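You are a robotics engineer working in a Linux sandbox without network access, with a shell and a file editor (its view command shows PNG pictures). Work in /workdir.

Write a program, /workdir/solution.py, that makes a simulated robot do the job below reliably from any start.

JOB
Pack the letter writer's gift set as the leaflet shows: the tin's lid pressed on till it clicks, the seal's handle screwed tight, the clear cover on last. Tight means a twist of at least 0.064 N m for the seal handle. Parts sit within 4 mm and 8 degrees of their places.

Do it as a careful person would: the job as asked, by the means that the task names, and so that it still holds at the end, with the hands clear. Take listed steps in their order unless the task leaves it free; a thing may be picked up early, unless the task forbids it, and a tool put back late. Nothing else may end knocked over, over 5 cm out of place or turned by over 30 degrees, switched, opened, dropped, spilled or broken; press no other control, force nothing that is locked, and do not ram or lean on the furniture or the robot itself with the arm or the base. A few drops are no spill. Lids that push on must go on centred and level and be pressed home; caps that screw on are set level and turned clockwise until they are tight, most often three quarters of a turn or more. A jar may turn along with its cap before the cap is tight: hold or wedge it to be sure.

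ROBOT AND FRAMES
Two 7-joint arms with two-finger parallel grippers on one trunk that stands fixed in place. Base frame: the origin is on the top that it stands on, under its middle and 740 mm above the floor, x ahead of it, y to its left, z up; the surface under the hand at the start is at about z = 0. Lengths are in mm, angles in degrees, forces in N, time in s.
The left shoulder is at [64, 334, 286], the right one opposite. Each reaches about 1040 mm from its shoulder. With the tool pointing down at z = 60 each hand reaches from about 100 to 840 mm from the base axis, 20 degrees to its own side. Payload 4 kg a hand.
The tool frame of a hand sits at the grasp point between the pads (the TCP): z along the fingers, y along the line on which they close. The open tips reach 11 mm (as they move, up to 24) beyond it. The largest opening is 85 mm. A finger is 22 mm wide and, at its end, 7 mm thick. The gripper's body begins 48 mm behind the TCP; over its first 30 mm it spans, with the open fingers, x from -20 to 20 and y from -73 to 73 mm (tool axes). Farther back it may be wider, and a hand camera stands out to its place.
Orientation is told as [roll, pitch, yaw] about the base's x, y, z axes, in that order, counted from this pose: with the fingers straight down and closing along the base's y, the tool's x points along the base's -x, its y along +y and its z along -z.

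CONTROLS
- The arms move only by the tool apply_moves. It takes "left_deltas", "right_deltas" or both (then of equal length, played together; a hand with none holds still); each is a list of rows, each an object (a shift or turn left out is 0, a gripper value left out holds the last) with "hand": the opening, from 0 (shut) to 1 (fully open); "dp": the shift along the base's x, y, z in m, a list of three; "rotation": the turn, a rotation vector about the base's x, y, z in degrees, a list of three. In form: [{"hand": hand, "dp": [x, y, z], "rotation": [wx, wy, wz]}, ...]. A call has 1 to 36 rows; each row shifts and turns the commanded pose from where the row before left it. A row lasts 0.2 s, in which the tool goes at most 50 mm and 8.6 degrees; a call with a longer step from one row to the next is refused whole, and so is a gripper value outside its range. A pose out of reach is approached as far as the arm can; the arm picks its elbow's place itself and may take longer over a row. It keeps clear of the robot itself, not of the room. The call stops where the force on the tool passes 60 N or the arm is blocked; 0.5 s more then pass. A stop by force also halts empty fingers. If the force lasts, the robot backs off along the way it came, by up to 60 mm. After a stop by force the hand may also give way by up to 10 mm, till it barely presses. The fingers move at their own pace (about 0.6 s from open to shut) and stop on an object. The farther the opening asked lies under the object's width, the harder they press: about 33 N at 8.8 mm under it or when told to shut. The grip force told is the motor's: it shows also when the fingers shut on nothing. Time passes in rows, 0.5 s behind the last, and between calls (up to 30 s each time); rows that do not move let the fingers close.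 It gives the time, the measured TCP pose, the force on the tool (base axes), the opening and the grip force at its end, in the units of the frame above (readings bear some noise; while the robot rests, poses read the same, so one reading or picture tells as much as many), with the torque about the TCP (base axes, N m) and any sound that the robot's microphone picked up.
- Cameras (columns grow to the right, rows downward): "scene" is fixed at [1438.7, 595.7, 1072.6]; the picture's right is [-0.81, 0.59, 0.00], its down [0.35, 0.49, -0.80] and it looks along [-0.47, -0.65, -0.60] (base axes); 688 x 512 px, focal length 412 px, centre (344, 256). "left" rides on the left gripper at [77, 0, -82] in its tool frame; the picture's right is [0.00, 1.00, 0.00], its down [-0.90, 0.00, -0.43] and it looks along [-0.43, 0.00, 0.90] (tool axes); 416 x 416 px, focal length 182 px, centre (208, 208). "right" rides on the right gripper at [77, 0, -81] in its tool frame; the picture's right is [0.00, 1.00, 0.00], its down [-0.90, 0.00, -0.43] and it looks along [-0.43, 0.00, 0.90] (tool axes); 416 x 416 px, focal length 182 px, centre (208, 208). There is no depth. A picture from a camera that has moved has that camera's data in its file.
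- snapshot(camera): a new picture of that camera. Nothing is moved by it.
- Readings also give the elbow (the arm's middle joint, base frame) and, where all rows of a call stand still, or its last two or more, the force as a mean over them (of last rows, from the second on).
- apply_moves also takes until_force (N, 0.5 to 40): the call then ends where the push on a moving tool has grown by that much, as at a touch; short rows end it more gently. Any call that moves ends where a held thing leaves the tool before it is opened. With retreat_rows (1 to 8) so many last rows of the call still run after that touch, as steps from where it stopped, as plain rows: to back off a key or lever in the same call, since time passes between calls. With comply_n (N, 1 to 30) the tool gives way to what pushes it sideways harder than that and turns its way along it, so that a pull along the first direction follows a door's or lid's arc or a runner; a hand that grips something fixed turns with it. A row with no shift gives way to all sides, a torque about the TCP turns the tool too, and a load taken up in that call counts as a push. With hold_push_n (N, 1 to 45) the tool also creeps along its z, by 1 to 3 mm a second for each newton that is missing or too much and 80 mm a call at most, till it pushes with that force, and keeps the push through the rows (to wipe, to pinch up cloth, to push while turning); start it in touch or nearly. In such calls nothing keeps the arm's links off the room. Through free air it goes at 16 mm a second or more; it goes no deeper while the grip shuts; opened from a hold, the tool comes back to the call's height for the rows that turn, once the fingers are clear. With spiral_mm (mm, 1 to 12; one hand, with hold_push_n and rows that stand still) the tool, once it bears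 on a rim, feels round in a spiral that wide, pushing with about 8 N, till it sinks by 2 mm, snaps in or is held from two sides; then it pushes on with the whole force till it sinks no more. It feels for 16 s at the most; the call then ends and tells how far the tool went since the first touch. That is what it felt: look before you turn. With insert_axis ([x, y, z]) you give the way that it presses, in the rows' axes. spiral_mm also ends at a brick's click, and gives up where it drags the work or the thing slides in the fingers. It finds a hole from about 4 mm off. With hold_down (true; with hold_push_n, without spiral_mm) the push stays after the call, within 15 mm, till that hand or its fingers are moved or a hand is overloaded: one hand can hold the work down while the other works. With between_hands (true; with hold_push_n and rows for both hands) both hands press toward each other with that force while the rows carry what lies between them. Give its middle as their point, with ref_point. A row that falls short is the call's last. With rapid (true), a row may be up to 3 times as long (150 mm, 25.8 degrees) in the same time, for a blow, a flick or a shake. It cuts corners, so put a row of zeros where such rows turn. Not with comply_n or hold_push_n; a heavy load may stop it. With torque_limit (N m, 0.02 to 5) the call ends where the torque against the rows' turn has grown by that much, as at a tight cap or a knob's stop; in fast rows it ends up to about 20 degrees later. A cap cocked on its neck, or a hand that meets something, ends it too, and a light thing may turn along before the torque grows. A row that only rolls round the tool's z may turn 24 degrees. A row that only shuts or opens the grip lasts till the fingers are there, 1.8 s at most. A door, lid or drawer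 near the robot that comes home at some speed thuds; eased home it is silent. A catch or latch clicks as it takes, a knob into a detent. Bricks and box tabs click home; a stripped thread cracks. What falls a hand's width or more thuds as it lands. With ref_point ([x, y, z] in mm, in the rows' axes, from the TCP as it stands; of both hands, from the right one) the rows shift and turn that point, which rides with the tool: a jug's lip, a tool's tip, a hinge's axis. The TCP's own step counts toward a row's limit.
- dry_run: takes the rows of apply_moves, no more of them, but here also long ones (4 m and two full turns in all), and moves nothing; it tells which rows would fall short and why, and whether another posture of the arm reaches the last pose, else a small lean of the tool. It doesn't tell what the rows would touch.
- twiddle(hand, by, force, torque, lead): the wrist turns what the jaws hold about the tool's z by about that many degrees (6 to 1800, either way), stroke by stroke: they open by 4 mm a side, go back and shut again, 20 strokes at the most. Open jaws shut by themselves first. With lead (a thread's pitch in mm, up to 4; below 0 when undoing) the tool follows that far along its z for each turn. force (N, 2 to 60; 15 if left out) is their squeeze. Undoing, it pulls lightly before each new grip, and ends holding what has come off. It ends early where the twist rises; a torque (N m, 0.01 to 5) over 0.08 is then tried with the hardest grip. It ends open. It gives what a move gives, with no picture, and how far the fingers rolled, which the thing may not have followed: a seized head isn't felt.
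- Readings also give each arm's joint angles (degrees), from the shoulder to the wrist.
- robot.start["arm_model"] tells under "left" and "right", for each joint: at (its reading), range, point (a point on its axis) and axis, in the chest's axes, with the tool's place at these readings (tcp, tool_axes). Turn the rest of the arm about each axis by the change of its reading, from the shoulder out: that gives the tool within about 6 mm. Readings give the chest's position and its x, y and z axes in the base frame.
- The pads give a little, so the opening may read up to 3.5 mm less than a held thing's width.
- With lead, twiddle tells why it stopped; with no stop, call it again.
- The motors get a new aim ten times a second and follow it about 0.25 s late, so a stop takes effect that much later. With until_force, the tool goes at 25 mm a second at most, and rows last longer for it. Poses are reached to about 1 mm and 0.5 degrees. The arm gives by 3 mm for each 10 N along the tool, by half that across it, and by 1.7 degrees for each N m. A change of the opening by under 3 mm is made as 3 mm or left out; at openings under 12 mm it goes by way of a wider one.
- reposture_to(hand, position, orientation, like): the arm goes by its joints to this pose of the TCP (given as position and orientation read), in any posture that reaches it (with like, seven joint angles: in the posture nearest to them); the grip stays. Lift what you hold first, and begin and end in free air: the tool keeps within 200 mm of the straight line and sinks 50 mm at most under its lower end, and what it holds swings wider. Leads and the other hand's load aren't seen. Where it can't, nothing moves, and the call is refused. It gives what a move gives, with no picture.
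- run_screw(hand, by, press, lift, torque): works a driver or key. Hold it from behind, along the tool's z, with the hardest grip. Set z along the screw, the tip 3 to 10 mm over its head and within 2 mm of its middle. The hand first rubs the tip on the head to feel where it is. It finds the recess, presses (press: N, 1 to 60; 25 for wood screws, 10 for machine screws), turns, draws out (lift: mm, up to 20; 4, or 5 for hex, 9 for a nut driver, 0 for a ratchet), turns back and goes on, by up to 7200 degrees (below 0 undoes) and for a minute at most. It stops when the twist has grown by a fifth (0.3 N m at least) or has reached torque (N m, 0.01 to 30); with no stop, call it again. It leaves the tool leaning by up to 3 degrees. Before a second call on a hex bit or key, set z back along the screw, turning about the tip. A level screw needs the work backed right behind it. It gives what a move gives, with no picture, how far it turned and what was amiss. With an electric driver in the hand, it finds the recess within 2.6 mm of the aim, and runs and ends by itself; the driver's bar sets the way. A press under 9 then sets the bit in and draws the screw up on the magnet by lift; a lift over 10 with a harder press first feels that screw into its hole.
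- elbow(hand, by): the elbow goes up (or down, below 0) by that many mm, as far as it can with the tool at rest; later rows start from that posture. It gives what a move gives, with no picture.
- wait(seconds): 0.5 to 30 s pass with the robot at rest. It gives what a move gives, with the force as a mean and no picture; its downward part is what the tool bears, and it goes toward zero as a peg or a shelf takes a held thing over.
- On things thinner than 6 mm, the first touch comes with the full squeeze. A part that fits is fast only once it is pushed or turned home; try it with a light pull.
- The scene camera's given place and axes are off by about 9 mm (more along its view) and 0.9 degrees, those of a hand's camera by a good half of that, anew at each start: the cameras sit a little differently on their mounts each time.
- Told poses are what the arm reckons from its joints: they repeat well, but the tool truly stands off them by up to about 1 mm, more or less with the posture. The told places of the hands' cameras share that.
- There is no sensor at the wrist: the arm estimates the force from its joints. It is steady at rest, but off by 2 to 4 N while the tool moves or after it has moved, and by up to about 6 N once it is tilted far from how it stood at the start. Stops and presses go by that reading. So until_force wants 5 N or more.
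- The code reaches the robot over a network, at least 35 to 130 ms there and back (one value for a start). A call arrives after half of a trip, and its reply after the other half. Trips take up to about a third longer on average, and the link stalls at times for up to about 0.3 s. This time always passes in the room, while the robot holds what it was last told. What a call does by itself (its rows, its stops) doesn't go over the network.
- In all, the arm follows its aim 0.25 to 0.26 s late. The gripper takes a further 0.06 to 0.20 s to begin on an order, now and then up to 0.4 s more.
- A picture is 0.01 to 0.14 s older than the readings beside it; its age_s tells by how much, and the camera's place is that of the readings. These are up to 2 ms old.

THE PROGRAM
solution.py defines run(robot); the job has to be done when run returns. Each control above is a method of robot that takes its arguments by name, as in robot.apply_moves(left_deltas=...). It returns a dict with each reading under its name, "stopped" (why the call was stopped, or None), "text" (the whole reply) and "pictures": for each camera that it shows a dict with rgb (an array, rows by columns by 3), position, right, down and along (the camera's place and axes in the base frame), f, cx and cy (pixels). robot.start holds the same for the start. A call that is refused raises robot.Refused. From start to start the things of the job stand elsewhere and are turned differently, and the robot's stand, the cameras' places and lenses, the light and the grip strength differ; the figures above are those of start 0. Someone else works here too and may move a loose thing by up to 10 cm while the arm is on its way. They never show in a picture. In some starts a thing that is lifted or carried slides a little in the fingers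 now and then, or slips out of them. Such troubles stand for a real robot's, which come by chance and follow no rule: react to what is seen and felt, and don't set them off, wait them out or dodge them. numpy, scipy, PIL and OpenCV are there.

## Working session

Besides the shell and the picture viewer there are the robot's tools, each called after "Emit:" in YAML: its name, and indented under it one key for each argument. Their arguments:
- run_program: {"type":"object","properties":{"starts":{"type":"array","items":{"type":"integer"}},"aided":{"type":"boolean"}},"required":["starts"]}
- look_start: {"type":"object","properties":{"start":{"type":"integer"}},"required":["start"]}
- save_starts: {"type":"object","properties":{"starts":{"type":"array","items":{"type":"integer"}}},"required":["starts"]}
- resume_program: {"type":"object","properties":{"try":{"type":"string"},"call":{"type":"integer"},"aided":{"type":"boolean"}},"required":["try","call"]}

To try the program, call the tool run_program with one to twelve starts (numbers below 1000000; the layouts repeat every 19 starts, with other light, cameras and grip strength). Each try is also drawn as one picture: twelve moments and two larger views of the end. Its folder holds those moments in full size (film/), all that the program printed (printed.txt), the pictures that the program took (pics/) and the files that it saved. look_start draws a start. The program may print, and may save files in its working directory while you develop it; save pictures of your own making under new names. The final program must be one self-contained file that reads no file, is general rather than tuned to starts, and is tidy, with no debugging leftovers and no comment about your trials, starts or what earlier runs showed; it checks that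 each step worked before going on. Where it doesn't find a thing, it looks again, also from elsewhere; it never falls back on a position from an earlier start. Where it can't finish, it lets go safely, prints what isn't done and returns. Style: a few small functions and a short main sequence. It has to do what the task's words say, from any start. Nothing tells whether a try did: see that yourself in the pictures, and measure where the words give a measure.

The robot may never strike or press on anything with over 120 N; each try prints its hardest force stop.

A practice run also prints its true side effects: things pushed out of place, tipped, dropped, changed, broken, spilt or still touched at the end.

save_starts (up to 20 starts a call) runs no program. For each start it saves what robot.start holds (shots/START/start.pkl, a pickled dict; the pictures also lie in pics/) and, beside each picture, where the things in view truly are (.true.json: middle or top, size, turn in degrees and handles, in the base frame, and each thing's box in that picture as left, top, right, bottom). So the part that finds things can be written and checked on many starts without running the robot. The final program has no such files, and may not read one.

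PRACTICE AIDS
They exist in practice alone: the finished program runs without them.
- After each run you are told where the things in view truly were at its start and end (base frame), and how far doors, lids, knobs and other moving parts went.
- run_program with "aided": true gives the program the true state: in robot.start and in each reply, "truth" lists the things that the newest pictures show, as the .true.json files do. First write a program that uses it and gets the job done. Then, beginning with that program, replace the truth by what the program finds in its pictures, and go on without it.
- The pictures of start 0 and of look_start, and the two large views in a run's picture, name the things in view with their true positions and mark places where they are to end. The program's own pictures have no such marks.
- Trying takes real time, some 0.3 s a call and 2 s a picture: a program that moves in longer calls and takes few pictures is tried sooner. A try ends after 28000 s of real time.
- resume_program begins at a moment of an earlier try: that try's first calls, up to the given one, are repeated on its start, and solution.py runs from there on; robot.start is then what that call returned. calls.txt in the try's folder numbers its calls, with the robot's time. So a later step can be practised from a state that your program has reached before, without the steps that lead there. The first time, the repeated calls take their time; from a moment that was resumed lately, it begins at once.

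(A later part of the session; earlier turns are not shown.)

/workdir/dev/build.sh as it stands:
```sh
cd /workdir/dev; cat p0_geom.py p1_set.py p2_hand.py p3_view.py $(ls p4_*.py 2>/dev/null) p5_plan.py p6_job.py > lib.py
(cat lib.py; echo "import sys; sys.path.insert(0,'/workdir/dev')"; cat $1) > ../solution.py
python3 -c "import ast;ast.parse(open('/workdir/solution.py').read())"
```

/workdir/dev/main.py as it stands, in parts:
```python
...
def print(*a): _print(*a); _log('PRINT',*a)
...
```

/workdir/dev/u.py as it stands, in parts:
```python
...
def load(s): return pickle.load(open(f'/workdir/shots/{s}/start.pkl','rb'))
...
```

Emit:
run_program:
  starts: [107,108,109,110,111,112,113,114,115,116,117,118]

```text
start 107: the program ran to its end; ended at 1324 s after 993 calls; force stops 0; side effects: none; picture: runs/025_start107/film.png
truly, at the start (base frame, mm): small blue ink bottle middle [416.0, 235.0, 23.0], turned 178.0 degrees; small green ink bottle middle [376.0, 142.0, 23.0], turned 147.0 degrees; small black ink bottle middle [596.0, 145.0, 23.0], turned -110.0 degrees; small orange ink bottle middle [521.0, 332.0, 23.0], turned -162.0 degrees; red wax stick middle [620.0, -4.0, 8.0], turned -97.0 degrees; gold wax stick middle [432.0, 330.0, 8.0], turned 24.0 degrees; purple wax stick middle [384.0, 326.0, 8.0], turned -5.0 degrees; white wax stick middle [553.0, -106.0, 8.0], turned -68.0 degrees; teal tape roll middle [547.0, -335.0, 8.0], turned 174.0 degrees; pink tape roll middle [588.0, -264.0, 8.0], turned -50.0 degrees; yellow tape roll middle [640.0, -342.0, 8.0], turned 128.0 degrees; nib tin middle [475.0, 247.0, 11.0], turned -123.0 degrees; seal die middle [579.0, -183.0, 12.0], turned 174.0 degrees; clear cover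 middle [367.0, -388.0, 46.0], turned -158.0 degrees; tin lid middle [549.0, 53.0, 5.0], turned 142.0 degrees; seal handle middle [463.0, 96.0, 12.0], turned 37.0 degrees
truly, at the end (base frame, mm): small blue ink bottle middle [364.0, -182.0, 35.0], turned 175.0 degrees; small green ink bottle middle [368.0, -140.0, 35.0], turned 175.0 degrees; small black ink bottle middle [372.0, -99.0, 35.0], turned -95.0 degrees; small orange ink bottle middle [376.0, -57.0, 35.0], turned 175.0 degrees; red wax stick middle [438.0, -198.0, 20.0], turned -95.0 degrees; gold wax stick middle [441.0, -170.0, 20.0], turned 85.0 degrees; purple wax stick middle [444.0, -141.0, 20.0], turned -95.0 degrees; white wax stick middle [446.0, -111.0, 20.0], turned -95.0 degrees; teal tape roll middle [460.0, -17.0, 28.0], turned 173.0 degrees; pink tape roll middle [460.0, -17.0, 43.0], turned -57.0 degrees; yellow tape roll middle [459.0, -16.0, 58.0], turned 142.0 degrees; nib tin middle [380.0, -8.0, 23.0], turned -154.0 degrees; seal die middle [449.0, -72.0, 24.0], turned 173.0 degrees; clear cover middle [394.0, -344.0, 46.0], turned 179.0 degrees; tin lid middle [380.0, -8.0, 33.0], turned 163.0 degrees; seal handle middle [449.0, -72.0, 49.0], turned 41.0 degrees
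red wax stick: it is no longer there
green ink bottle: it slipped out of the fingers
black ink bottle: it slipped out of the fingers
clear cover: it does not go in
clear cover: the tray is not where it was
clear cover: it does not go in
clear cover: the tray is not where it was
clear cover: it does not go in
clear cover: the tray is not where it was
clear cover: it slipped out of the fingers
clear cover: the tray is not where it was
clear cover: it does not go in
clear cover: it does not go in
clear cover: it slipped out of the fingers
clear cover: the tray is not where it was
Not packed: clear cover

start 108: the program ran to its end; ended at 539 s after 375 calls; force stops 0; side effects: none; picture: runs/025_start108/film.png
truly, at the start (base frame, mm): small blue ink bottle middle [564.0, 245.0, 23.0], turned 51.0 degrees; small green ink bottle middle [225.0, 251.0, 23.0], turned -150.0 degrees; small black ink bottle middle [336.0, 179.0, 23.0], turned 117.0 degrees; small orange ink bottle middle [396.0, 334.0, 23.0], turned -24.0 degrees; red wax stick middle [647.0, 170.0, 8.0], turned -128.0 degrees; gold wax stick middle [503.0, 164.0, 8.0], turned 75.0 degrees; purple wax stick middle [585.0, 372.0, 8.0], turned 133.0 degrees; white wax stick middle [396.0, 419.0, 8.0], turned 119.0 degrees; teal tape roll middle [625.0, -85.0, 8.0], turned 122.0 degrees; pink tape roll middle [631.0, -187.0, 8.0], turned -101.0 degrees; yellow tape roll middle [570.0, -297.0, 8.0], turned 33.0 degrees; nib tin middle [439.0, 233.0, 11.0], turned 64.0 degrees; seal die middle [572.0, 127.0, 12.0], turned 45.0 degrees; clear cover middle [416.0, -288.0, 46.0], turned 92.0 degrees; tin lid middle [315.0, 446.0, 5.0], turned -62.0 degrees; seal handle middle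 [347.0, 279.0, 12.0], turned -157.0 degrees
truly, at the end (base frame, mm): small blue ink bottle middle [377.0, -86.0, 35.0], turned 0.0 degrees; small green ink bottle middle [377.0, -45.0, 35.0], turned 180.0 degrees; small black ink bottle middle [377.0, -3.0, 35.0], turned 90.0 degrees; small orange ink bottle middle [377.0, 39.0, 35.0], turned -90.0 degrees; red wax stick middle [452.0, -98.0, 20.0], turned -90.0 degrees; gold wax stick middle [452.0, -68.0, 20.0], turned 90.0 degrees; purple wax stick middle [452.0, -39.0, 20.0], turned 89.0 degrees; white wax stick middle [451.0, -11.0, 20.0], turned 90.0 degrees; teal tape roll middle [456.0, 85.0, 28.0], turned 124.0 degrees; pink tape roll middle [457.0, 86.0, 43.0], turned -103.0 degrees; yellow tape roll middle [457.0, 85.0, 58.0], turned 35.0 degrees; nib tin middle [377.0, 86.0, 23.0], turned 31.0 degrees; seal die middle [452.0, 28.0, 24.0], turned -2.0 degrees; clear cover middle [423.0, 1.0, 54.0], turned 90.0 degrees; tin lid middle [377.0, 86.0, 33.0], turned -122.0 degrees; seal handle middle [452.0, 28.0, 49.0], turned -147.0 degrees
The gift set is packed.

start 109: the program ran to its end; ended at 550 s after 392 calls; force stops 0; side effects: none; picture: runs/025_start109/film.png
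truly, at the start (base frame, mm): small blue ink bottle middle [544.0, 226.0, 23.0], turned 85.0 degrees; small green ink bottle middle [608.0, 345.0, 23.0], turned -54.0 degrees; small black ink bottle middle [596.0, 124.0, 23.0], turned 152.0 degrees; small orange ink bottle middle [430.0, 235.0, 23.0], turned -98.0 degrees; red wax stick middle [446.0, 322.0, 8.0], turned -77.0 degrees; gold wax stick middle [295.0, 271.0, 8.0], turned 160.0 degrees; purple wax stick middle [578.0, -68.0, 8.0], turned 111.0 degrees; white wax stick middle [628.0, 235.0, 8.0], turned 3.0 degrees; teal tape roll middle [638.0, -255.0, 8.0], turned -95.0 degrees; pink tape roll middle [494.0, -172.0, 8.0], turned 146.0 degrees; yellow tape roll middle [620.0, -132.0, 8.0], turned 49.0 degrees; nib tin middle [373.0, 491.0, 11.0], turned -54.0 degrees; seal die middle [535.0, 46.0, 12.0], turned -22.0 degrees; clear cover middle [361.0, -335.0, 46.0], turned 13.0 degrees; tin lid middle [522.0, 348.0, 5.0], turned 92.0 degrees; seal handle middle [398.0, -186.0, 12.0], turned 36.0 degrees
truly, at the end (base frame, mm): small blue ink bottle middle [375.0, -88.0, 35.0], turned 89.0 degrees; small green ink bottle middle [374.0, -46.0, 35.0], turned -91.0 degrees; small black ink bottle middle [374.0, -4.0, 35.0], turned 89.0 degrees; small orange ink bottle middle [375.0, 37.0, 35.0], turned 179.0 degrees; red wax stick middle [449.0, -99.0, 20.0], turned -91.0 degrees; gold wax stick middle [450.0, -70.0, 20.0], turned 89.0 degrees; purple wax stick middle [449.0, -41.0, 20.0], turned 90.0 degrees; white wax stick middle [449.0, -12.0, 20.0], turned 89.0 degrees; teal tape roll middle [456.0, 84.0, 28.0], turned -98.0 degrees; pink tape roll middle [457.0, 84.0, 43.0], turned 149.0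 degrees; yellow tape roll middle [456.0, 84.0, 58.0], turned 48.0 degrees; nib tin middle [377.0, 85.0, 23.0], turned -121.0 degrees; seal die middle [450.0, 28.0, 24.0], turned -93.0 degrees; clear cover middle [420.0, 0.0, 54.0], turned 90.0 degrees; tin lid middle [377.0, 85.0, 33.0], turned 35.0 degrees; seal handle middle [450.0, 28.0, 49.0], turned 144.0 degrees
The gift set is packed.

start 110: the program ran to its end; ended at 824 s after 584 calls; force stops 0; side effects: none; picture: runs/025_start110/film.png
truly, at the start (base frame, mm): small blue ink bottle middle [596.0, 223.0, 23.0], turned 32.0 degrees; small green ink bottle middle [473.0, 182.0, 23.0], turned 53.0 degrees; small black ink bottle middle [423.0, 239.0, 23.0], turned 7.0 degrees; red wax stick middle [473.0, 296.0, 8.0], turned -6.0 degrees; gold wax stick middle [609.0, 291.0, 8.0], turned -135.0 degrees; purple wax stick middle [287.0, 74.0, 8.0], turned -179.0 degrees; white wax stick middle [436.0, 400.0, 8.0], turned 51.0 degrees; teal tape roll middle [552.0, -353.0, 8.0], turned -79.0 degrees; pink tape roll middle [610.0, -153.0, 8.0], turned -15.0 degrees; yellow tape roll middle [595.0, -271.0, 8.0], turned 29.0 degrees; nib tin middle [575.0, -20.0, 11.0], turned -33.0 degrees; seal die middle [548.0, -139.0, 12.0], turned 98.0 degrees; clear cover middle [389.0, -311.0, 46.0], turned -110.0 degrees; tin lid middle [606.0, 66.0, 5.0], turned 58.0 degrees; seal handle middle [581.0, 138.0, 12.0], turned 5.0 degrees; gift set tray middle [420.0, 0.0, 31.0], turned 90.0 degrees
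truly, at the end (base frame, mm): small blue ink bottle middle [374.0, -87.0, 35.0], turned 0.0 degrees; small green ink bottle middle [375.0, -45.0, 35.0], turned 0.0 degrees; small black ink bottle middle [376.0, -2.0, 35.0], turned -1.0 degrees; small orange ink bottle middle [376.0, 41.0, 35.0], turned -90.0 degrees; red wax stick middle [450.0, -97.0, 20.0], turned -90.0 degrees; gold wax stick middle [450.0, -67.0, 20.0], turned -90.0 degrees; purple wax stick middle [450.0, -39.0, 20.0], turned 89.0 degrees; white wax stick middle [450.0, -10.0, 20.0], turned 89.0 degrees; pink tape roll middle [457.0, 87.0, 43.0], turned -15.0 degrees; yellow tape roll middle [457.0, 85.0, 58.0], turned 30.0 degrees; nib tin middle [377.0, 87.0, 23.0], turned -41.0 degrees; seal die middle [451.0, 30.0, 24.0], turned 178.0 degrees; clear cover middle [420.0, 1.0, 54.0], turned -90.0 degrees; tin lid middle [377.0, 87.0, 33.0], turned 43.0 degrees; seal handle middle [451.0, 30.0, 49.0], turned -91.0 degrees
blue ink bottle: it does not go in
nib tin: it slipped out of the fingers
nib tin: it slipped out of the fingers
nib tin: it is no longer there
pink tape roll: it slipped out of the fingers
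The gift set is packed.

start 111: the program ran to its end; ended at 571 s after 407 calls; force stops 0; side effects: none; picture: runs/025_start111/film.png
truly, at the start (base frame, mm): small blue ink bottle middle [166.0, -99.0, 23.0], turned -69.0 degrees; small green ink bottle middle [308.0, -40.0, 23.0], turned -121.0 degrees; small black ink bottle middle [183.0, -16.0, 23.0], turned -29.0 degrees; small orange ink bottle middle [308.0, 229.0, 23.0], turned -164.0 degrees; red wax stick middle [300.0, 47.0, 8.0], turned -77.0 degrees; gold wax stick middle [114.0, 197.0, 8.0], turned 82.0 degrees; purple wax stick middle [403.0, 89.0, 8.0], turned -49.0 degrees; white wax stick middle [483.0, 27.0, 8.0], turned -178.0 degrees; teal tape roll middle [735.0, -195.0, 8.0], turned -126.0 degrees; pink tape roll middle [625.0, -46.0, 8.0], turned 30.0 degrees; yellow tape roll middle [638.0, -180.0, 8.0], turned 36.0 degrees; nib tin middle [209.0, 110.0, 11.0], turned -27.0 degrees; seal die middle [574.0, 45.0, 12.0], turned 44.0 degrees; clear cover middle [611.0, -327.0, 46.0], turned 136.0 degrees; tin lid middle [348.0, 176.0, 5.0], turned -165.0 degrees; seal handle middle [481.0, 128.0, 12.0], turned 30.0 degrees
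truly, at the end (base frame, mm): small blue ink bottle middle [462.0, -219.0, 35.0], turned -138.0 degrees; small green ink bottle middle [434.0, -189.0, 35.0], turned -138.0 degrees; small black ink bottle middle [406.0, -158.0, 35.0], turned -48.0 degrees; small orange ink bottle middle [378.0, -125.0, 35.0], turned 132.0 degrees; red wax stick middle [525.0, -176.0, 20.0], turned -48.0 degrees; gold wax stick middle [505.0, -154.0, 20.0], turned 132.0 degrees; purple wax stick middle [486.0, -133.0, 20.0], turned -48.0 degrees; white wax stick middle [466.0, -112.0, 20.0], turned 132.0 degrees; pink tape roll middle [407.0, -37.0, 43.0], turned 42.0 degrees; yellow tape roll middle [407.0, -37.0, 58.0], turned 47.0 degrees; seal die middle [440.0, -83.0, 24.0], turned -50.0 degrees; clear cover middle [436.0, -123.0, 54.0], turned 132.0 degrees; tin lid middle [346.0, -90.0, 33.0], turned -88.0 degrees; seal handle middle [440.0, -83.0, 49.0], turned 35.0 degrees; leaflet middle [304.0, -329.0, 133.0], turned 131.0 degrees
seal die: it slipped out of the fingers
The gift set is packed.

start 112: the program ran to its end; ended at 557 s after 386 calls; force stops 0; side effects: none; picture: runs/025_start112/film.png
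truly, at the start (base frame, mm): small blue ink bottle middle [408.0, 213.0, 23.0], turned -157.0 degrees; small green ink bottle middle [409.0, 457.0, 23.0], turned 14.0 degrees; small black ink bottle middle [334.0, 334.0, 23.0], turned 4.0 degrees; small orange ink bottle middle [287.0, 260.0, 23.0], turned 11.0 degrees; red wax stick middle [452.0, 274.0, 8.0], turned 108.0 degrees; gold wax stick middle [620.0, 111.0, 8.0], turned 90.0 degrees; purple wax stick middle [594.0, 353.0, 8.0], turned 103.0 degrees; white wax stick middle [238.0, 378.0, 8.0], turned 77.0 degrees; teal tape roll middle [617.0, -72.0, 8.0], turned -20.0 degrees; pink tape roll middle [659.0, -298.0, 8.0], turned -29.0 degrees; yellow tape roll middle [564.0, -405.0, 8.0], turned 58.0 degrees; nib tin middle [554.0, 213.0, 11.0], turned -148.0 degrees; seal die middle [565.0, -296.0, 12.0], turned 83.0 degrees; clear cover middle [388.0, -310.0, 46.0], turned 89.0 degrees; tin lid middle [452.0, 363.0, 5.0], turned 83.0 degrees; seal handle middle [537.0, -38.0, 12.0], turned 86.0 degrees
truly, at the end (base frame, mm): small blue ink bottle middle [375.0, -87.0, 35.0], turned 180.0 degrees; small green ink bottle middle [375.0, -44.0, 35.0], turned -90.0 degrees; small black ink bottle middle [375.0, -2.0, 35.0], turned -90.0 degrees; small orange ink bottle middle [375.0, 39.0, 35.0], turned 0.0 degrees; red wax stick middle [450.0, -96.0, 20.0], turned 90.0 degrees; gold wax stick middle [450.0, -67.0, 20.0], turned 90.0 degrees; purple wax stick middle [450.0, -39.0, 20.0], turned 90.0 degrees; white wax stick middle [449.0, -9.0, 20.0], turned 90.0 degrees; pink tape roll middle [455.0, 86.0, 43.0], turned -27.0 degrees; yellow tape roll middle [454.0, 86.0, 58.0], turned 62.0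 degrees; nib tin middle [375.0, 87.0, 23.0], turned 170.0 degrees; seal die middle [449.0, 29.0, 24.0], turned 179.0 degrees; clear cover middle [420.0, 1.0, 54.0], turned 91.0 degrees; tin lid middle [375.0, 87.0, 33.0], turned 29.0 degrees; seal handle middle [449.0, 29.0, 49.0], turned -91.0 degrees
blue ink bottle: it is not where it was
The gift set is packed.

start 113: the program ran to its end; ended at 553 s after 393 calls; force stops 0; side effects: none; picture: runs/025_start113/film.png
truly, at the start (base frame, mm): small blue ink bottle middle [547.0, 233.0, 23.0], turned 99.0 degrees; small green ink bottle middle [275.0, 341.0, 23.0], turned 127.0 degrees; small black ink bottle middle [530.0, 398.0, 23.0], turned 91.0 degrees; small orange ink bottle middle [600.0, 215.0, 23.0], turned 167.0 degrees; red wax stick middle [349.0, 205.0, 8.0], turned -20.0 degrees; gold wax stick middle [460.0, 478.0, 8.0], turned -77.0 degrees; purple wax stick middle [403.0, 356.0, 8.0], turned -112.0 degrees; white wax stick middle [577.0, 320.0, 8.0], turned 156.0 degrees; teal tape roll middle [579.0, -242.0, 8.0], turned -172.0 degrees; pink tape roll middle [553.0, -6.0, 8.0], turned -104.0 degrees; yellow tape roll middle [633.0, -370.0, 8.0], turned -53.0 degrees; nib tin middle [485.0, 311.0, 11.0], turned 80.0 degrees; seal die middle [542.0, 173.0, 12.0], turned -130.0 degrees; clear cover middle [427.0, -281.0, 46.0], turned 91.0 degrees; tin lid middle [602.0, 60.0, 5.0], turned -103.0 degrees; seal handle middle [618.0, 133.0, 12.0], turned -50.0 degrees
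truly, at the end (base frame, mm): small blue ink bottle middle [366.0, -83.0, 35.0], turned 85.0 degrees; small green ink bottle middle [369.0, -41.0, 35.0], turned 176.0 degrees; small black ink bottle middle [372.0, 1.0, 35.0], turned -5.0 degrees; small orange ink bottle middle [376.0, 43.0, 35.0], turned 85.0 degrees; red wax stick middle [440.0, -99.0, 20.0], turned -95.0 degrees; gold wax stick middle [443.0, -70.0, 20.0], turned -95.0 degrees; purple wax stick middle [445.0, -41.0, 20.0], turned -95.0 degrees; white wax stick middle [446.0, -12.0, 20.0], turned 85.0 degrees; teal tape roll middle [461.0, 82.0, 28.0], turned -178.0 degrees; pink tape roll middle [461.0, 83.0, 43.0], turned -103.0 degrees; yellow tape roll middle [461.0, 82.0, 58.0], turned -43.0 degrees; nib tin middle [380.0, 91.0, 23.0], turned 42.0 degrees; seal die middle [450.0, 27.0, 24.0], turned 173.0 degrees; clear cover middle [419.0, 1.0, 54.0], turned 85.0 degrees; tin lid middle [380.0, 91.0, 33.0], turned -140.0 degrees; seal handle middle [450.0, 27.0, 49.0], turned -108.0 degrees
blue ink bottle: it is not where it was
The gift set is packed.

start 114: the program ran to its end; ended at 536 s after 397 calls; force stops 0; side effects: none; picture: runs/025_start114/film.png
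truly, at the start (base frame, mm): small blue ink bottle middle [633.0, 68.0, 23.0], turned -15.0 degrees; small green ink bottle middle [354.0, 390.0, 23.0], turned 98.0 degrees; small black ink bottle middle [422.0, 408.0, 23.0], turned -40.0 degrees; small orange ink bottle middle [554.0, 182.0, 23.0], turned -139.0 degrees; red wax stick middle [332.0, 170.0, 8.0], turned -54.0 degrees; gold wax stick middle [302.0, 320.0, 8.0], turned 145.0 degrees; purple wax stick middle [621.0, 262.0, 8.0], turned 76.0 degrees; white wax stick middle [411.0, 315.0, 8.0], turned 179.0 degrees; teal tape roll middle [637.0, -156.0, 8.0], turned 34.0 degrees; pink tape roll middle [648.0, -18.0, 8.0], turned 13.0 degrees; yellow tape roll middle [640.0, -367.0, 8.0], turned -36.0 degrees; nib tin middle [408.0, 197.0, 11.0], turned 114.0 degrees; seal die middle [552.0, 236.0, 12.0], turned 58.0 degrees; clear cover middle [485.0, -276.0, 46.0], turned 77.0 degrees; tin lid middle [533.0, 375.0, 5.0], turned -115.0 degrees; seal handle middle [548.0, -12.0, 12.0], turned -15.0 degrees
truly, at the end (base frame, mm): small blue ink bottle middle [375.0, -87.0, 35.0], turned 0.0 degrees; small green ink bottle middle [374.0, -45.0, 35.0], turned 0.0 degrees; small black ink bottle middle [375.0, -3.0, 35.0], turned -90.0 degrees; small orange ink bottle middle [375.0, 39.0, 35.0], turned 180.0 degrees; red wax stick middle [450.0, -96.0, 20.0], turned -90.0 degrees; gold wax stick middle [450.0, -68.0, 20.0], turned 90.0 degrees; purple wax stick middle [451.0, -39.0, 20.0], turned 90.0 degrees; white wax stick middle [450.0, -9.0, 20.0], turned -90.0 degrees; teal tape roll middle [455.0, 87.0, 28.0], turned 37.0 degrees; pink tape roll middle [455.0, 87.0, 43.0], turned 17.0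 degrees; yellow tape roll middle [456.0, 87.0, 58.0], turned -40.0 degrees; nib tin middle [375.0, 88.0, 23.0], turned 73.0 degrees; seal die middle [451.0, 30.0, 24.0], turned -1.0 degrees; clear cover middle [421.0, 1.0, 54.0], turned 90.0 degrees; tin lid middle [375.0, 88.0, 33.0], turned 179.0 degrees; seal handle middle [451.0, 30.0, 49.0], turned -91.0 degrees
The gift set is packed.

start 115: the program ran to its end; ended at 542 s after 372 calls; force stops 0; side effects: none; picture: runs/025_start115/film.png
truly, at the start (base frame, mm): small blue ink bottle middle [429.0, 232.0, 23.0], turned -68.0 degrees; small green ink bottle middle [482.0, 367.0, 23.0], turned 77.0 degrees; small black ink bottle middle [381.0, 295.0, 23.0], turned 67.0 degrees; small orange ink bottle middle [378.0, 241.0, 23.0], turned -89.0 degrees; red wax stick middle [319.0, 439.0, 8.0], turned 150.0 degrees; gold wax stick middle [553.0, 359.0, 8.0], turned 18.0 degrees; purple wax stick middle [529.0, 165.0, 8.0], turned -59.0 degrees; white wax stick middle [362.0, 161.0, 8.0], turned -102.0 degrees; teal tape roll middle [591.0, -299.0, 8.0], turned -90.0 degrees; pink tape roll middle [567.0, 16.0, 8.0], turned 104.0 degrees; yellow tape roll middle [477.0, -187.0, 8.0], turned -43.0 degrees; nib tin middle [613.0, 399.0, 11.0], turned 104.0 degrees; seal die middle [603.0, 80.0, 12.0], turned -136.0 degrees; clear cover middle [382.0, -328.0, 46.0], turned 180.0 degrees; tin lid middle [422.0, 385.0, 5.0], turned 80.0 degrees; seal handle middle [583.0, -71.0, 12.0], turned -135.0 degrees
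truly, at the end (base frame, mm): small blue ink bottle middle [374.0, -88.0, 35.0], turned -90.0 degrees; small green ink bottle middle [375.0, -46.0, 35.0], turned 0.0 degrees; small black ink bottle middle [375.0, -4.0, 35.0], turned -90.0 degrees; small orange ink bottle middle [374.0, 39.0, 35.0], turned -90.0 degrees; red wax stick middle [450.0, -97.0, 20.0], turned 90.0 degrees; gold wax stick middle [450.0, -68.0, 20.0], turned 90.0 degrees; purple wax stick middle [450.0, -40.0, 20.0], turned -90.0 degrees; white wax stick middle [450.0, -10.0, 20.0], turned -90.0 degrees; teal tape roll middle [455.0, 86.0, 28.0], turned -87.0 degrees; pink tape roll middle [454.0, 86.0, 43.0], turned 106.0 degrees; yellow tape roll middle [454.0, 86.0, 58.0], turned -46.0 degrees; seal die middle [449.0, 29.0, 24.0], turned 179.0 degrees; clear cover middle [420.0, 2.0, 54.0], turned -90.0 degrees; tin lid middle [375.0, 86.0, 33.0], turned 21.0 degrees; seal handle middle [449.0, 29.0, 49.0], turned 89.0 degrees
The gift set is packed.

start 116: the program ran to its end; ended at 575 s after 390 calls; force stops 0; side effects: none; picture: runs/025_start116/film.png
truly, at the start (base frame, mm): small blue ink bottle middle [131.0, -45.0, 23.0], turned 152.0 degrees; small green ink bottle middle [197.0, -12.0, 23.0], turned 160.0 degrees; small black ink bottle middle [270.0, 183.0, 23.0], turned 142.0 degrees; small orange ink bottle middle [252.0, -50.0, 23.0], turned -150.0 degrees; red wax stick middle [479.0, 15.0, 8.0], turned -1.0 degrees; gold wax stick middle [215.0, 77.0, 8.0], turned 68.0 degrees; purple wax stick middle [125.0, 136.0, 8.0], turned 35.0 degrees; white wax stick middle [454.0, 128.0, 8.0], turned -92.0 degrees; teal tape roll middle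 [682.0, -75.0, 8.0], turned 35.0 degrees; pink tape roll middle [535.0, -37.0, 8.0], turned -20.0 degrees; yellow tape roll middle [598.0, -97.0, 8.0], turned -146.0 degrees; nib tin middle [375.0, 81.0, 11.0], turned 24.0 degrees; seal die middle [316.0, -28.0, 12.0], turned 179.0 degrees; clear cover middle [674.0, -311.0, 46.0], turned 48.0 degrees; tin lid middle [300.0, 132.0, 5.0], turned 26.0 degrees; seal handle middle [607.0, -4.0, 12.0], turned -98.0 degrees
truly, at the end (base frame, mm): small blue ink bottle middle [471.0, -219.0, 35.0], turned 44.0 degrees; small green ink bottle middle [440.0, -189.0, 35.0], turned 45.0 degrees; small black ink bottle middle [411.0, -159.0, 35.0], turned 44.0 degrees; small orange ink bottle middle [381.0, -129.0, 35.0], turned 135.0 degrees; red wax stick middle [530.0, -174.0, 20.0], turned -45.0 degrees; gold wax stick middle [510.0, -153.0, 20.0], turned 135.0 degrees; purple wax stick middle [489.0, -133.0, 20.0], turned -45.0 degrees; white wax stick middle [471.0, -112.0, 20.0], turned -45.0 degrees; teal tape roll middle [407.0, -40.0, 28.0], turned 52.0 degrees; pink tape roll middle [406.0, -40.0, 43.0], turned -11.0 degrees; yellow tape roll middle [406.0, -41.0, 58.0], turned -130.0 degrees; seal die middle [442.0, -85.0, 24.0], turned -137.0 degrees; clear cover middle [441.0, -124.0, 54.0], turned 135.0 degrees; tin lid middle [348.0, -96.0, 33.0], turned 10.0 degrees; seal handle middle [442.0, -85.0, 49.0], turned -129.0 degrees; leaflet middle [301.0, -303.0, 133.0], turned 133.0 degrees
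The gift set is packed.

start 117: the program ran to its end; ended at 682 s after 454 calls; force stops 0; side effects: none; picture: runs/025_start117/film.png
truly, at the start (base frame, mm): small blue ink bottle middle [487.0, 256.0, 23.0], turned 165.0 degrees; small green ink bottle middle [217.0, 279.0, 23.0], turned 174.0 degrees; small black ink bottle middle [396.0, 214.0, 23.0], turned 6.0 degrees; small orange ink bottle middle [253.0, 353.0, 23.0], turned 143.0 degrees; red wax stick middle [383.0, 294.0, 8.0], turned 85.0 degrees; gold wax stick middle [469.0, 149.0, 8.0], turned 162.0 degrees; purple wax stick middle [635.0, 147.0, 8.0], turned 16.0 degrees; white wax stick middle [634.0, 261.0, 8.0], turned -174.0 degrees; teal tape roll middle [590.0, -312.0, 8.0], turned -4.0 degrees; pink tape roll middle [551.0, -201.0, 8.0], turned 82.0 degrees; yellow tape roll middle [558.0, -395.0, 8.0], turned -95.0 degrees; nib tin middle [554.0, -84.0, 11.0], turned 106.0 degrees; seal die middle [433.0, 72.0, 12.0], turned -151.0 degrees; clear cover middle [366.0, -398.0, 46.0], turned 71.0 degrees; tin lid middle [601.0, -16.0, 5.0], turned -54.0 degrees; seal handle middle [519.0, 78.0, 12.0], turned -157.0 degrees
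truly, at the end (base frame, mm): small blue ink bottle middle [376.0, -189.0, 35.0], turned -180.0 degrees; small green ink bottle middle [375.0, -147.0, 35.0], turned 180.0 degrees; small black ink bottle middle [375.0, -105.0, 35.0], turned 1.0 degrees; small orange ink bottle middle [376.0, -61.0, 35.0], turned -180.0 degrees; red wax stick middle [451.0, -199.0, 20.0], turned 90.0 degrees; gold wax stick middle [451.0, -170.0, 20.0], turned 90.0 degrees; purple wax stick middle [450.0, -140.0, 20.0], turned 90.0 degrees; white wax stick middle [450.0, -112.0, 20.0], turned -90.0 degrees; teal tape roll middle [456.0, -16.0, 28.0], turned -4.0 degrees; pink tape roll middle [456.0, -16.0, 43.0], turned 96.0 degrees; yellow tape roll middle [457.0, -16.0, 58.0], turned -95.0 degrees; nib tin middle [376.0, -14.0, 23.0], turned 141.0 degrees; seal die middle [451.0, -72.0, 24.0], turned -93.0 degrees; clear cover middle [421.0, -101.0, 54.0], turned 90.0 degrees; tin lid middle [376.0, -14.0, 33.0], turned -23.0 degrees; seal handle middle [451.0, -72.0, 49.0], turned 96.0 degrees
The gift set is packed.

start 118: the program ran to its end; ended at 745 s after 494 calls; force stops 0; side effects: none; picture: runs/025_start118/film.png
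truly, at the start (base frame, mm): small blue ink bottle middle [271.0, 164.0, 23.0], turned -110.0 degrees; small green ink bottle middle [92.0, 9.0, 23.0], turned 102.0 degrees; small black ink bottle middle [262.0, -73.0, 23.0], turned 37.0 degrees; small orange ink bottle middle [62.0, 89.0, 23.0], turned -128.0 degrees; red wax stick middle [366.0, 71.0, 8.0], turned -151.0 degrees; gold wax stick middle [421.0, 195.0, 8.0], turned 177.0 degrees; purple wax stick middle [173.0, 54.0, 8.0], turned -99.0 degrees; white wax stick middle [333.0, 134.0, 8.0], turned 145.0 degrees; teal tape roll middle [631.0, -60.0, 8.0], turned -162.0 degrees; pink tape roll middle [507.0, -13.0, 8.0], turned 133.0 degrees; yellow tape roll middle [677.0, -174.0, 8.0], turned 25.0 degrees; nib tin middle [323.0, 12.0, 11.0], turned 135.0 degrees; seal die middle [767.0, -275.0, 12.0], turned 130.0 degrees; clear cover middle [631.0, -336.0, 46.0], turned 140.0 degrees; tin lid middle [440.0, 95.0, 5.0], turned -22.0 degrees; seal handle middle [540.0, 70.0, 12.0], turned -173.0 degrees
truly, at the end (base frame, mm): small blue ink bottle middle [471.0, -222.0, 35.0], turned -135.0 degrees; small green ink bottle middle [440.0, -193.0, 35.0], turned -135.0 degrees; small black ink bottle middle [411.0, -163.0, 35.0], turned 45.0 degrees; small orange ink bottle middle [380.0, -133.0, 35.0], turned 135.0 degrees; red wax stick middle [530.0, -176.0, 20.0], turned 134.0 degrees; gold wax stick middle [511.0, -156.0, 20.0], turned 135.0 degrees; purple wax stick middle [489.0, -136.0, 20.0], turned -45.0 degrees; white wax stick middle [469.0, -114.0, 20.0], turned 135.0 degrees; teal tape roll middle [406.0, -44.0, 28.0], turned -148.0 degrees; pink tape roll middle [406.0, -43.0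, 43.0], turned 150.0 degrees; yellow tape roll middle [405.0, -44.0, 58.0], turned 39.0 degrees; seal die middle [441.0, -87.0, 24.0], turned 44.0 degrees; clear cover middle [441.0, -128.0, 54.0], turned 135.0 degrees; tin lid middle [347.0, -99.0, 33.0], turned -8.0 degrees; seal handle middle [441.0, -87.0, 49.0], turned 76.0 degrees; leaflet middle [334.0, -350.0, 133.0], turned 136.0 degrees
black ink bottle: it is no longer there
black ink bottle: it slipped out of the fingers
The gift set is packed.
```

View /workdir/runs/025_start107/film.png

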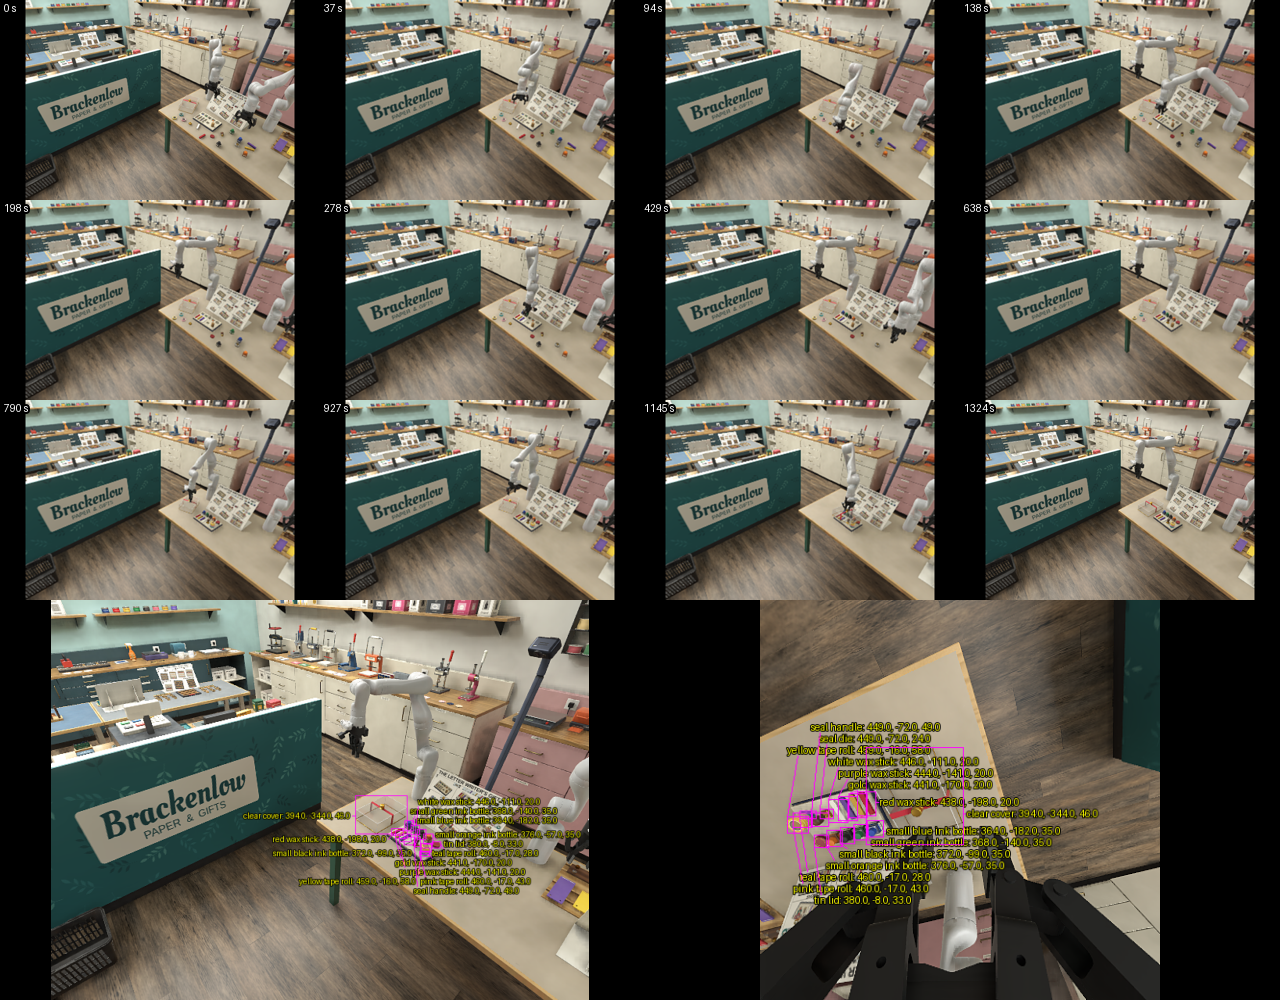

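```bash
cd /workdir/runs/025_start107; grep -v dry_run calls.txt | awk '{printf "%s:%s:%s ", $1,$2,substr($4,1,5)} END{print ""}' | sed 's/.*twidd/twidd/' | cut -c1-3500; ls pics | grep png | tail -95 | tr '\n' ' '
```

```text
twidd 435:631.2:apply 436:632.0:apply 437:632.1:snaps 439:637.8:apply 442:640.8:apply 443:640.9:snaps 446:643.3:apply 447:643.4:snaps 448:644.8:apply 449:646.5:apply 451:651.7:apply 452:651.7:snaps 453:652.7:apply 454:655.6:apply 455:657.0:apply 456:658.8:apply 457:658.8:snaps 460:662.8:apply 461:662.8:snaps 464:666.5:apply 465:666.5:snaps 466:668.0:apply 467:669.7:apply 469:674.6:apply 470:674.7:snaps 471:675.5:apply 472:677.8:apply 473:679.4:apply 474:681.0:apply 475:681.1:snaps 478:685.8:apply 479:685.8:snaps 482:689.3:apply 483:689.4:snaps 484:690.9:apply 485:692.4:apply 487:697.6:apply 488:697.6:snaps 489:698.4:apply 490:700.2:apply 491:702.1:apply 492:702.9:apply 493:703.0:snaps 496:707.1:apply 497:707.1:snaps 500:709.2:apply 501:709.2:snaps 502:711.0:apply 503:712.6:apply 505:717.8:apply 506:717.9:snaps 507:718.6:apply 508:722.0:apply 509:723.4:apply 510:723.5:snaps 511:724.2:apply 512:727.6:apply 513:729.0:apply 514:729.0:snaps 515:730.0:apply 516:733.5:apply 517:734.8:apply 518:734.9:snaps 519:735.9:apply 520:739.4:apply 521:740.6:apply 522:740.7:snaps 523:741.5:apply 524:745.0:apply 525:746.1:apply 526:746.2:snaps 527:747.0:apply 528:750.5:apply 529:751.8:apply 530:751.9:snaps 531:752.9:apply 532:756.4:apply 533:757.7:apply 535:762.0:apply 536:763.7:apply 537:765.2:apply 538:766.0:apply 540:768.7:apply 541:768.7:snaps 543:771.3:apply 544:771.4:snaps 546:774.5:apply 547:774.6:snaps 549:777.7:apply 550:777.8:snaps 552:782.6:apply 555:786.1:apply 556:786.2:snaps 559:788.3:apply 560:788.4:snaps 561:790.1:apply 562:791.8:apply 564:796.2:apply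 565:796.2:snaps 567:800.5:apply 568:802.2:apply 569:803.2:apply 570:804.1:apply 572:807.5:apply 573:807.5:snaps 575:810.0:apply 576:810.0:snaps 578:813.2:apply 579:813.2:snaps 581:816.4:apply 582:816.5:snaps 584:821.2:apply 587:824.7:apply 588:824.8:snaps 591:826.8:apply 592:826.9:snaps 593:828.6:apply 594:830.4:apply 596:834.7:apply 597:834.7:snaps 598:835.9:apply 599:838.9:apply 600:840.2:apply 601:840.3:snaps 602:841.2:apply 603:844.2:apply 604:845.4:apply 605:845.5:snaps 606:846.4:apply 607:849.3:apply 608:850.6:apply 609:850.7:snaps 610:851.6:apply 611:854.6:apply 612:856.6:apply 613:856.6:snaps 614:857.5:apply 615:860.5:apply 616:861.7:apply 617:861.7:snaps 618:862.7:apply 619:865.7:apply 620:866.9:apply 621:866.9:snaps 622:868.0:apply 623:871.1:apply 624:872.3:apply 626:877.4:apply 627:879.1:apply 628:880.1:apply 629:881.0:apply 631:883.5:apply 632:883.6:snaps 634:886.7:apply 635:886.7:snaps 637:889.9:apply 638:889.9:snaps 640:893.8:apply 641:893.9:snaps 643:898.7:apply 646:901.6:apply 647:901.7:snaps 650:903.8:apply 651:903.9:snaps 652:905.6:apply 653:907.3:apply 655:912.0:apply 656:912.1:snaps 658:916.4:apply 659:918.2:apply 660:919.2:apply 661:920.1:apply 663:924.3:apply 664:924.4:snaps 666:927.0:apply 667:927.1:snaps 669:930.2:apply 670:930.3:snaps 672:933.4:apply 673:933.5:snaps 675:938.2:apply 678:941.3:apply 679:941.3:snaps 682:943.3:apply 683:943.4:snaps 684:945.1:apply 685:946.8:apply 687:951.1:apply 688:951.2:snaps 689:952.1:apply 690:954.6:apply 691:955.7:apply 692:955.8:snaps 693:956.7:apply 694:959.3:apply 695:960.3:apply 696:960.4:snaps 697:961.5:apply 698:964.0:apply 699:965.0:apply 700:965.1:snaps 701:966.0:apply 702:968.9:apply 703:970.1:apply 704:970.1:snaps 705:971.3:apply 706:974.2:apply 707:975.4:apply 708:975.5:snaps 709:976.4:apply 710:979.3:apply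 711:980.5:apply 712:980.5:snaps 713:981.6:apply 714:984.6:apply 715:985.8:apply 717:989.9:apply 718:991.8:apply 719:99
558_right.png 562_right.png 566_right.png 570_right.png 574_right.png 579_right.png 590_right.png 593_right.png 596_right.png 599_right.png 605_right.png 609_right.png 615_right.png 623_right.png 626_right.png 629_right.png 632_right.png 638_right.png 642_right.png 648_right.png 652_right.png 656_right.png 660_right.png 664_right.png 668_right.png 672_right.png 684_right.png 687_right.png 690_right.png 693_right.png 699_right.png 703_right.png 708_right.png 716_right.png 720_right.png 723_right.png 726_right.png 732_right.png 736_right.png 741_right.png 745_right.png 749_right.png 753_right.png 757_right.png 761_right.png 766_right.png 777_right.png 780_right.png 783_right.png 786_right.png 792_right.png 796_right.png 801_right.png 810_right.png 813_right.png 816_right.png 819_right.png 825_right.png 829_right.png 837_right.png 840_right.png 843_right.png 849_right.png 853_right.png 859_right.png 863_right.png 871_right.png 874_right.png 877_right.png 880_right.png 886_right.png 890_right.png 895_right.png 899_right.png 904_right.png 908_right.png 912_right.png 916_right.png 920_right.png 931_right.png 935_right.png 938_right.png 941_right.png 947_right.png 951_right.png 957_right.png 961_right.png 965_right.png 969_right.png 973_right.png 977_right.png 981_right.png 992_right.png 996_right.png 999_right.png 
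```

```bash
cd /workdir/runs/025_start107; python3 - <<'E'
import glob,json,cv2,numpy as np
fs=sorted(glob.glob('pics/*_right.png'))
fs=[f for f in fs if 505<int(f[5:8])<660]
for f in fs:
    j=json.load(open(f[:-3]+'json')); print(f[5:8],np.round(j['position']).tolist(),end='; ')
E
```

```text
507 [590.0, -263.0, 203.0]; 511 [654.0, -224.0, 127.0]; 517 [530.0, 16.0, 189.0]; 522 [530.0, 18.0, 183.0]; 526 [642.0, -342.0, 205.0]; 530 [717.0, -332.0, 127.0]; 535 [530.0, 18.0, 189.0]; 540 [532.0, 16.0, 194.0]; 544 [369.0, -390.0, 232.0]; 548 [444.0, -399.0, 203.0]; 554 [464.0, -35.0, 268.0]; 558 [462.0, -34.0, 267.0]; 562 [463.0, -34.0, 268.0]; 566 [463.0, -36.0, 267.0]; 570 [464.0, -35.0, 267.0]; 574 [462.0, -33.0, 268.0]; 579 [464.0, -33.0, 267.0]; 590 [419.0, -97.0, 302.0]; 593 [378.0, -300.0, 268.0]; 596 [457.0, -406.0, 268.0]; 599 [344.0, -475.0, 268.0]; 605 [364.0, -387.0, 232.0]; 609 [422.0, -439.0, 204.0]; 615 [487.0, -91.0, 266.0]; 623 [416.0, -124.0, 301.0]; 626 [373.0, -300.0, 268.0]; 629 [453.0, -405.0, 267.0]; 632 [340.0, -475.0, 267.0]; 638 [364.0, -388.0, 232.0]; 642 [437.0, -359.0, 204.0]; 648 [424.0, -50.0, 267.0]; 652 [423.0, -51.0, 267.0]; 656 [423.0, -51.0, 268.0]; 
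```

```bash
cd /workdir/runs/025_start107; python3 - <<'E'
import cv2,numpy as np
ims=[]
for n in (544,548,554,579,605,615):
    im=cv2.imread(f'pics/{n}_right.png')[:330]; im=cv2.resize(im,None,fx=1.3,fy=1.3,interpolation=cv2.INTER_CUBIC); cv2.putText(im,str(n),(5,20),0,0.7,(0,255,255),2); ims.append(im)
cv2.imwrite('/workdir/pics/a.png',np.vstack([np.hstack(ims[:3]),np.hstack(ims[3:])]))
E
```

```text
(no output)
```

View /workdir/pics/a.png

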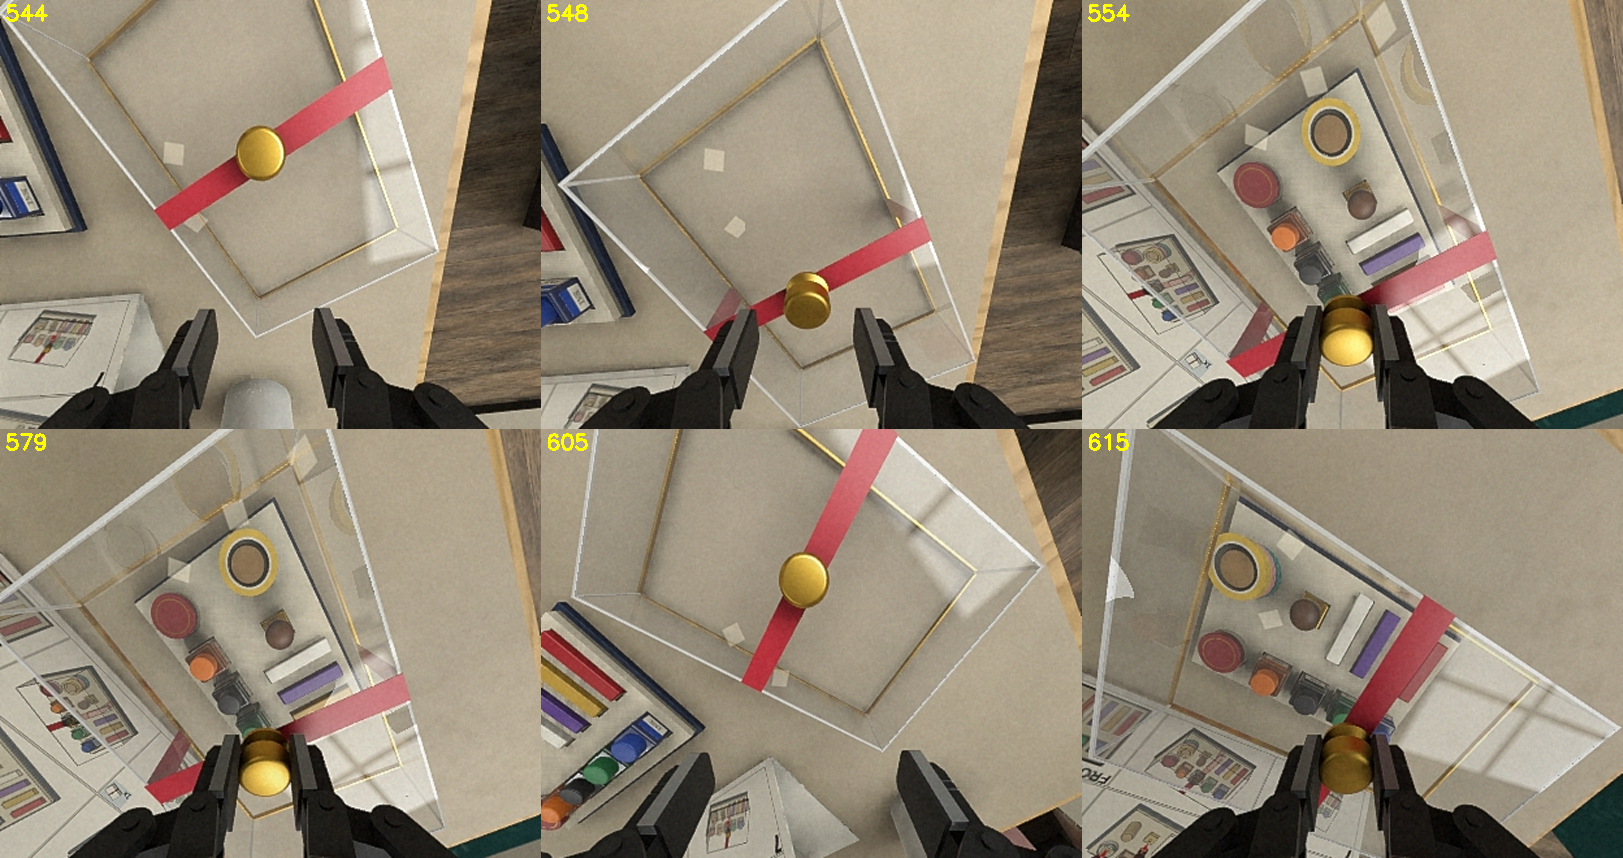

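```bash
cd /workdir/dev; cp main.py ms.py; echo "ATTEMPTS=5" >> ms.py; sh build.sh ms.py
```

```text
(no output)
```

Emit:
run_program:
  starts: [107]
  aided: true

```text
start 107: the program ran to its end; ended at 612 s after 430 calls; force stops 0; side effects: none; picture: runs/026_start107/film.png
truly, at the start (base frame, mm): small blue ink bottle middle [416.0, 235.0, 23.0], turned 178.0 degrees; small green ink bottle middle [376.0, 142.0, 23.0], turned 147.0 degrees; small black ink bottle middle [596.0, 145.0, 23.0], turned -110.0 degrees; small orange ink bottle middle [521.0, 332.0, 23.0], turned -162.0 degrees; red wax stick middle [620.0, -4.0, 8.0], turned -97.0 degrees; gold wax stick middle [432.0, 330.0, 8.0], turned 24.0 degrees; purple wax stick middle [384.0, 326.0, 8.0], turned -5.0 degrees; white wax stick middle [553.0, -106.0, 8.0], turned -68.0 degrees; teal tape roll middle [547.0, -335.0, 8.0], turned 174.0 degrees; pink tape roll middle [588.0, -264.0, 8.0], turned -50.0 degrees; yellow tape roll middle [640.0, -342.0, 8.0], turned 128.0 degrees; nib tin middle [475.0, 247.0, 11.0], turned -123.0 degrees; seal die middle [579.0, -183.0, 12.0], turned 174.0 degrees; clear cover middle [367.0, -388.0, 46.0], turned -158.0 degrees; tin lid middle [549.0, 53.0, 5.0], turned 142.0 degrees; seal handle middle [463.0, 96.0, 12.0], turned 37.0 degrees
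truly, at the end (base frame, mm): small blue ink bottle middle [375.0, -189.0, 35.0], turned 179.0 degrees; small green ink bottle middle [375.0, -146.0, 35.0], turned 89.0 degrees; small black ink bottle middle [376.0, -105.0, 35.0], turned 179.0 degrees; small orange ink bottle middle [376.0, -62.0, 35.0], turned 179.0 degrees; red wax stick middle [450.0, -199.0, 20.0], turned -91.0 degrees; gold wax stick middle [451.0, -170.0, 20.0], turned 90.0 degrees; purple wax stick middle [451.0, -141.0, 20.0], turned -91.0 degrees; white wax stick middle [450.0, -112.0, 20.0], turned -91.0 degrees; teal tape roll middle [457.0, -17.0, 28.0], turned 176.0 degrees; pink tape roll middle [456.0, -17.0, 43.0], turned -50.0 degrees; yellow tape roll middle [456.0, -17.0, 58.0], turned 126.0 degrees; nib tin middle [377.0, -15.0, 23.0], turned -153.0 degrees; seal die middle [451.0, -73.0, 24.0], turned 179.0 degrees; clear cover middle [420.0, -102.0, 54.0], turned -91.0 degrees; tin lid middle [377.0, -15.0, 33.0], turned 136.0 degrees; seal handle middle [451.0, -73.0, 49.0], turned 57.0 degrees
white wax stick: it is no longer there
The gift set is packed.
```

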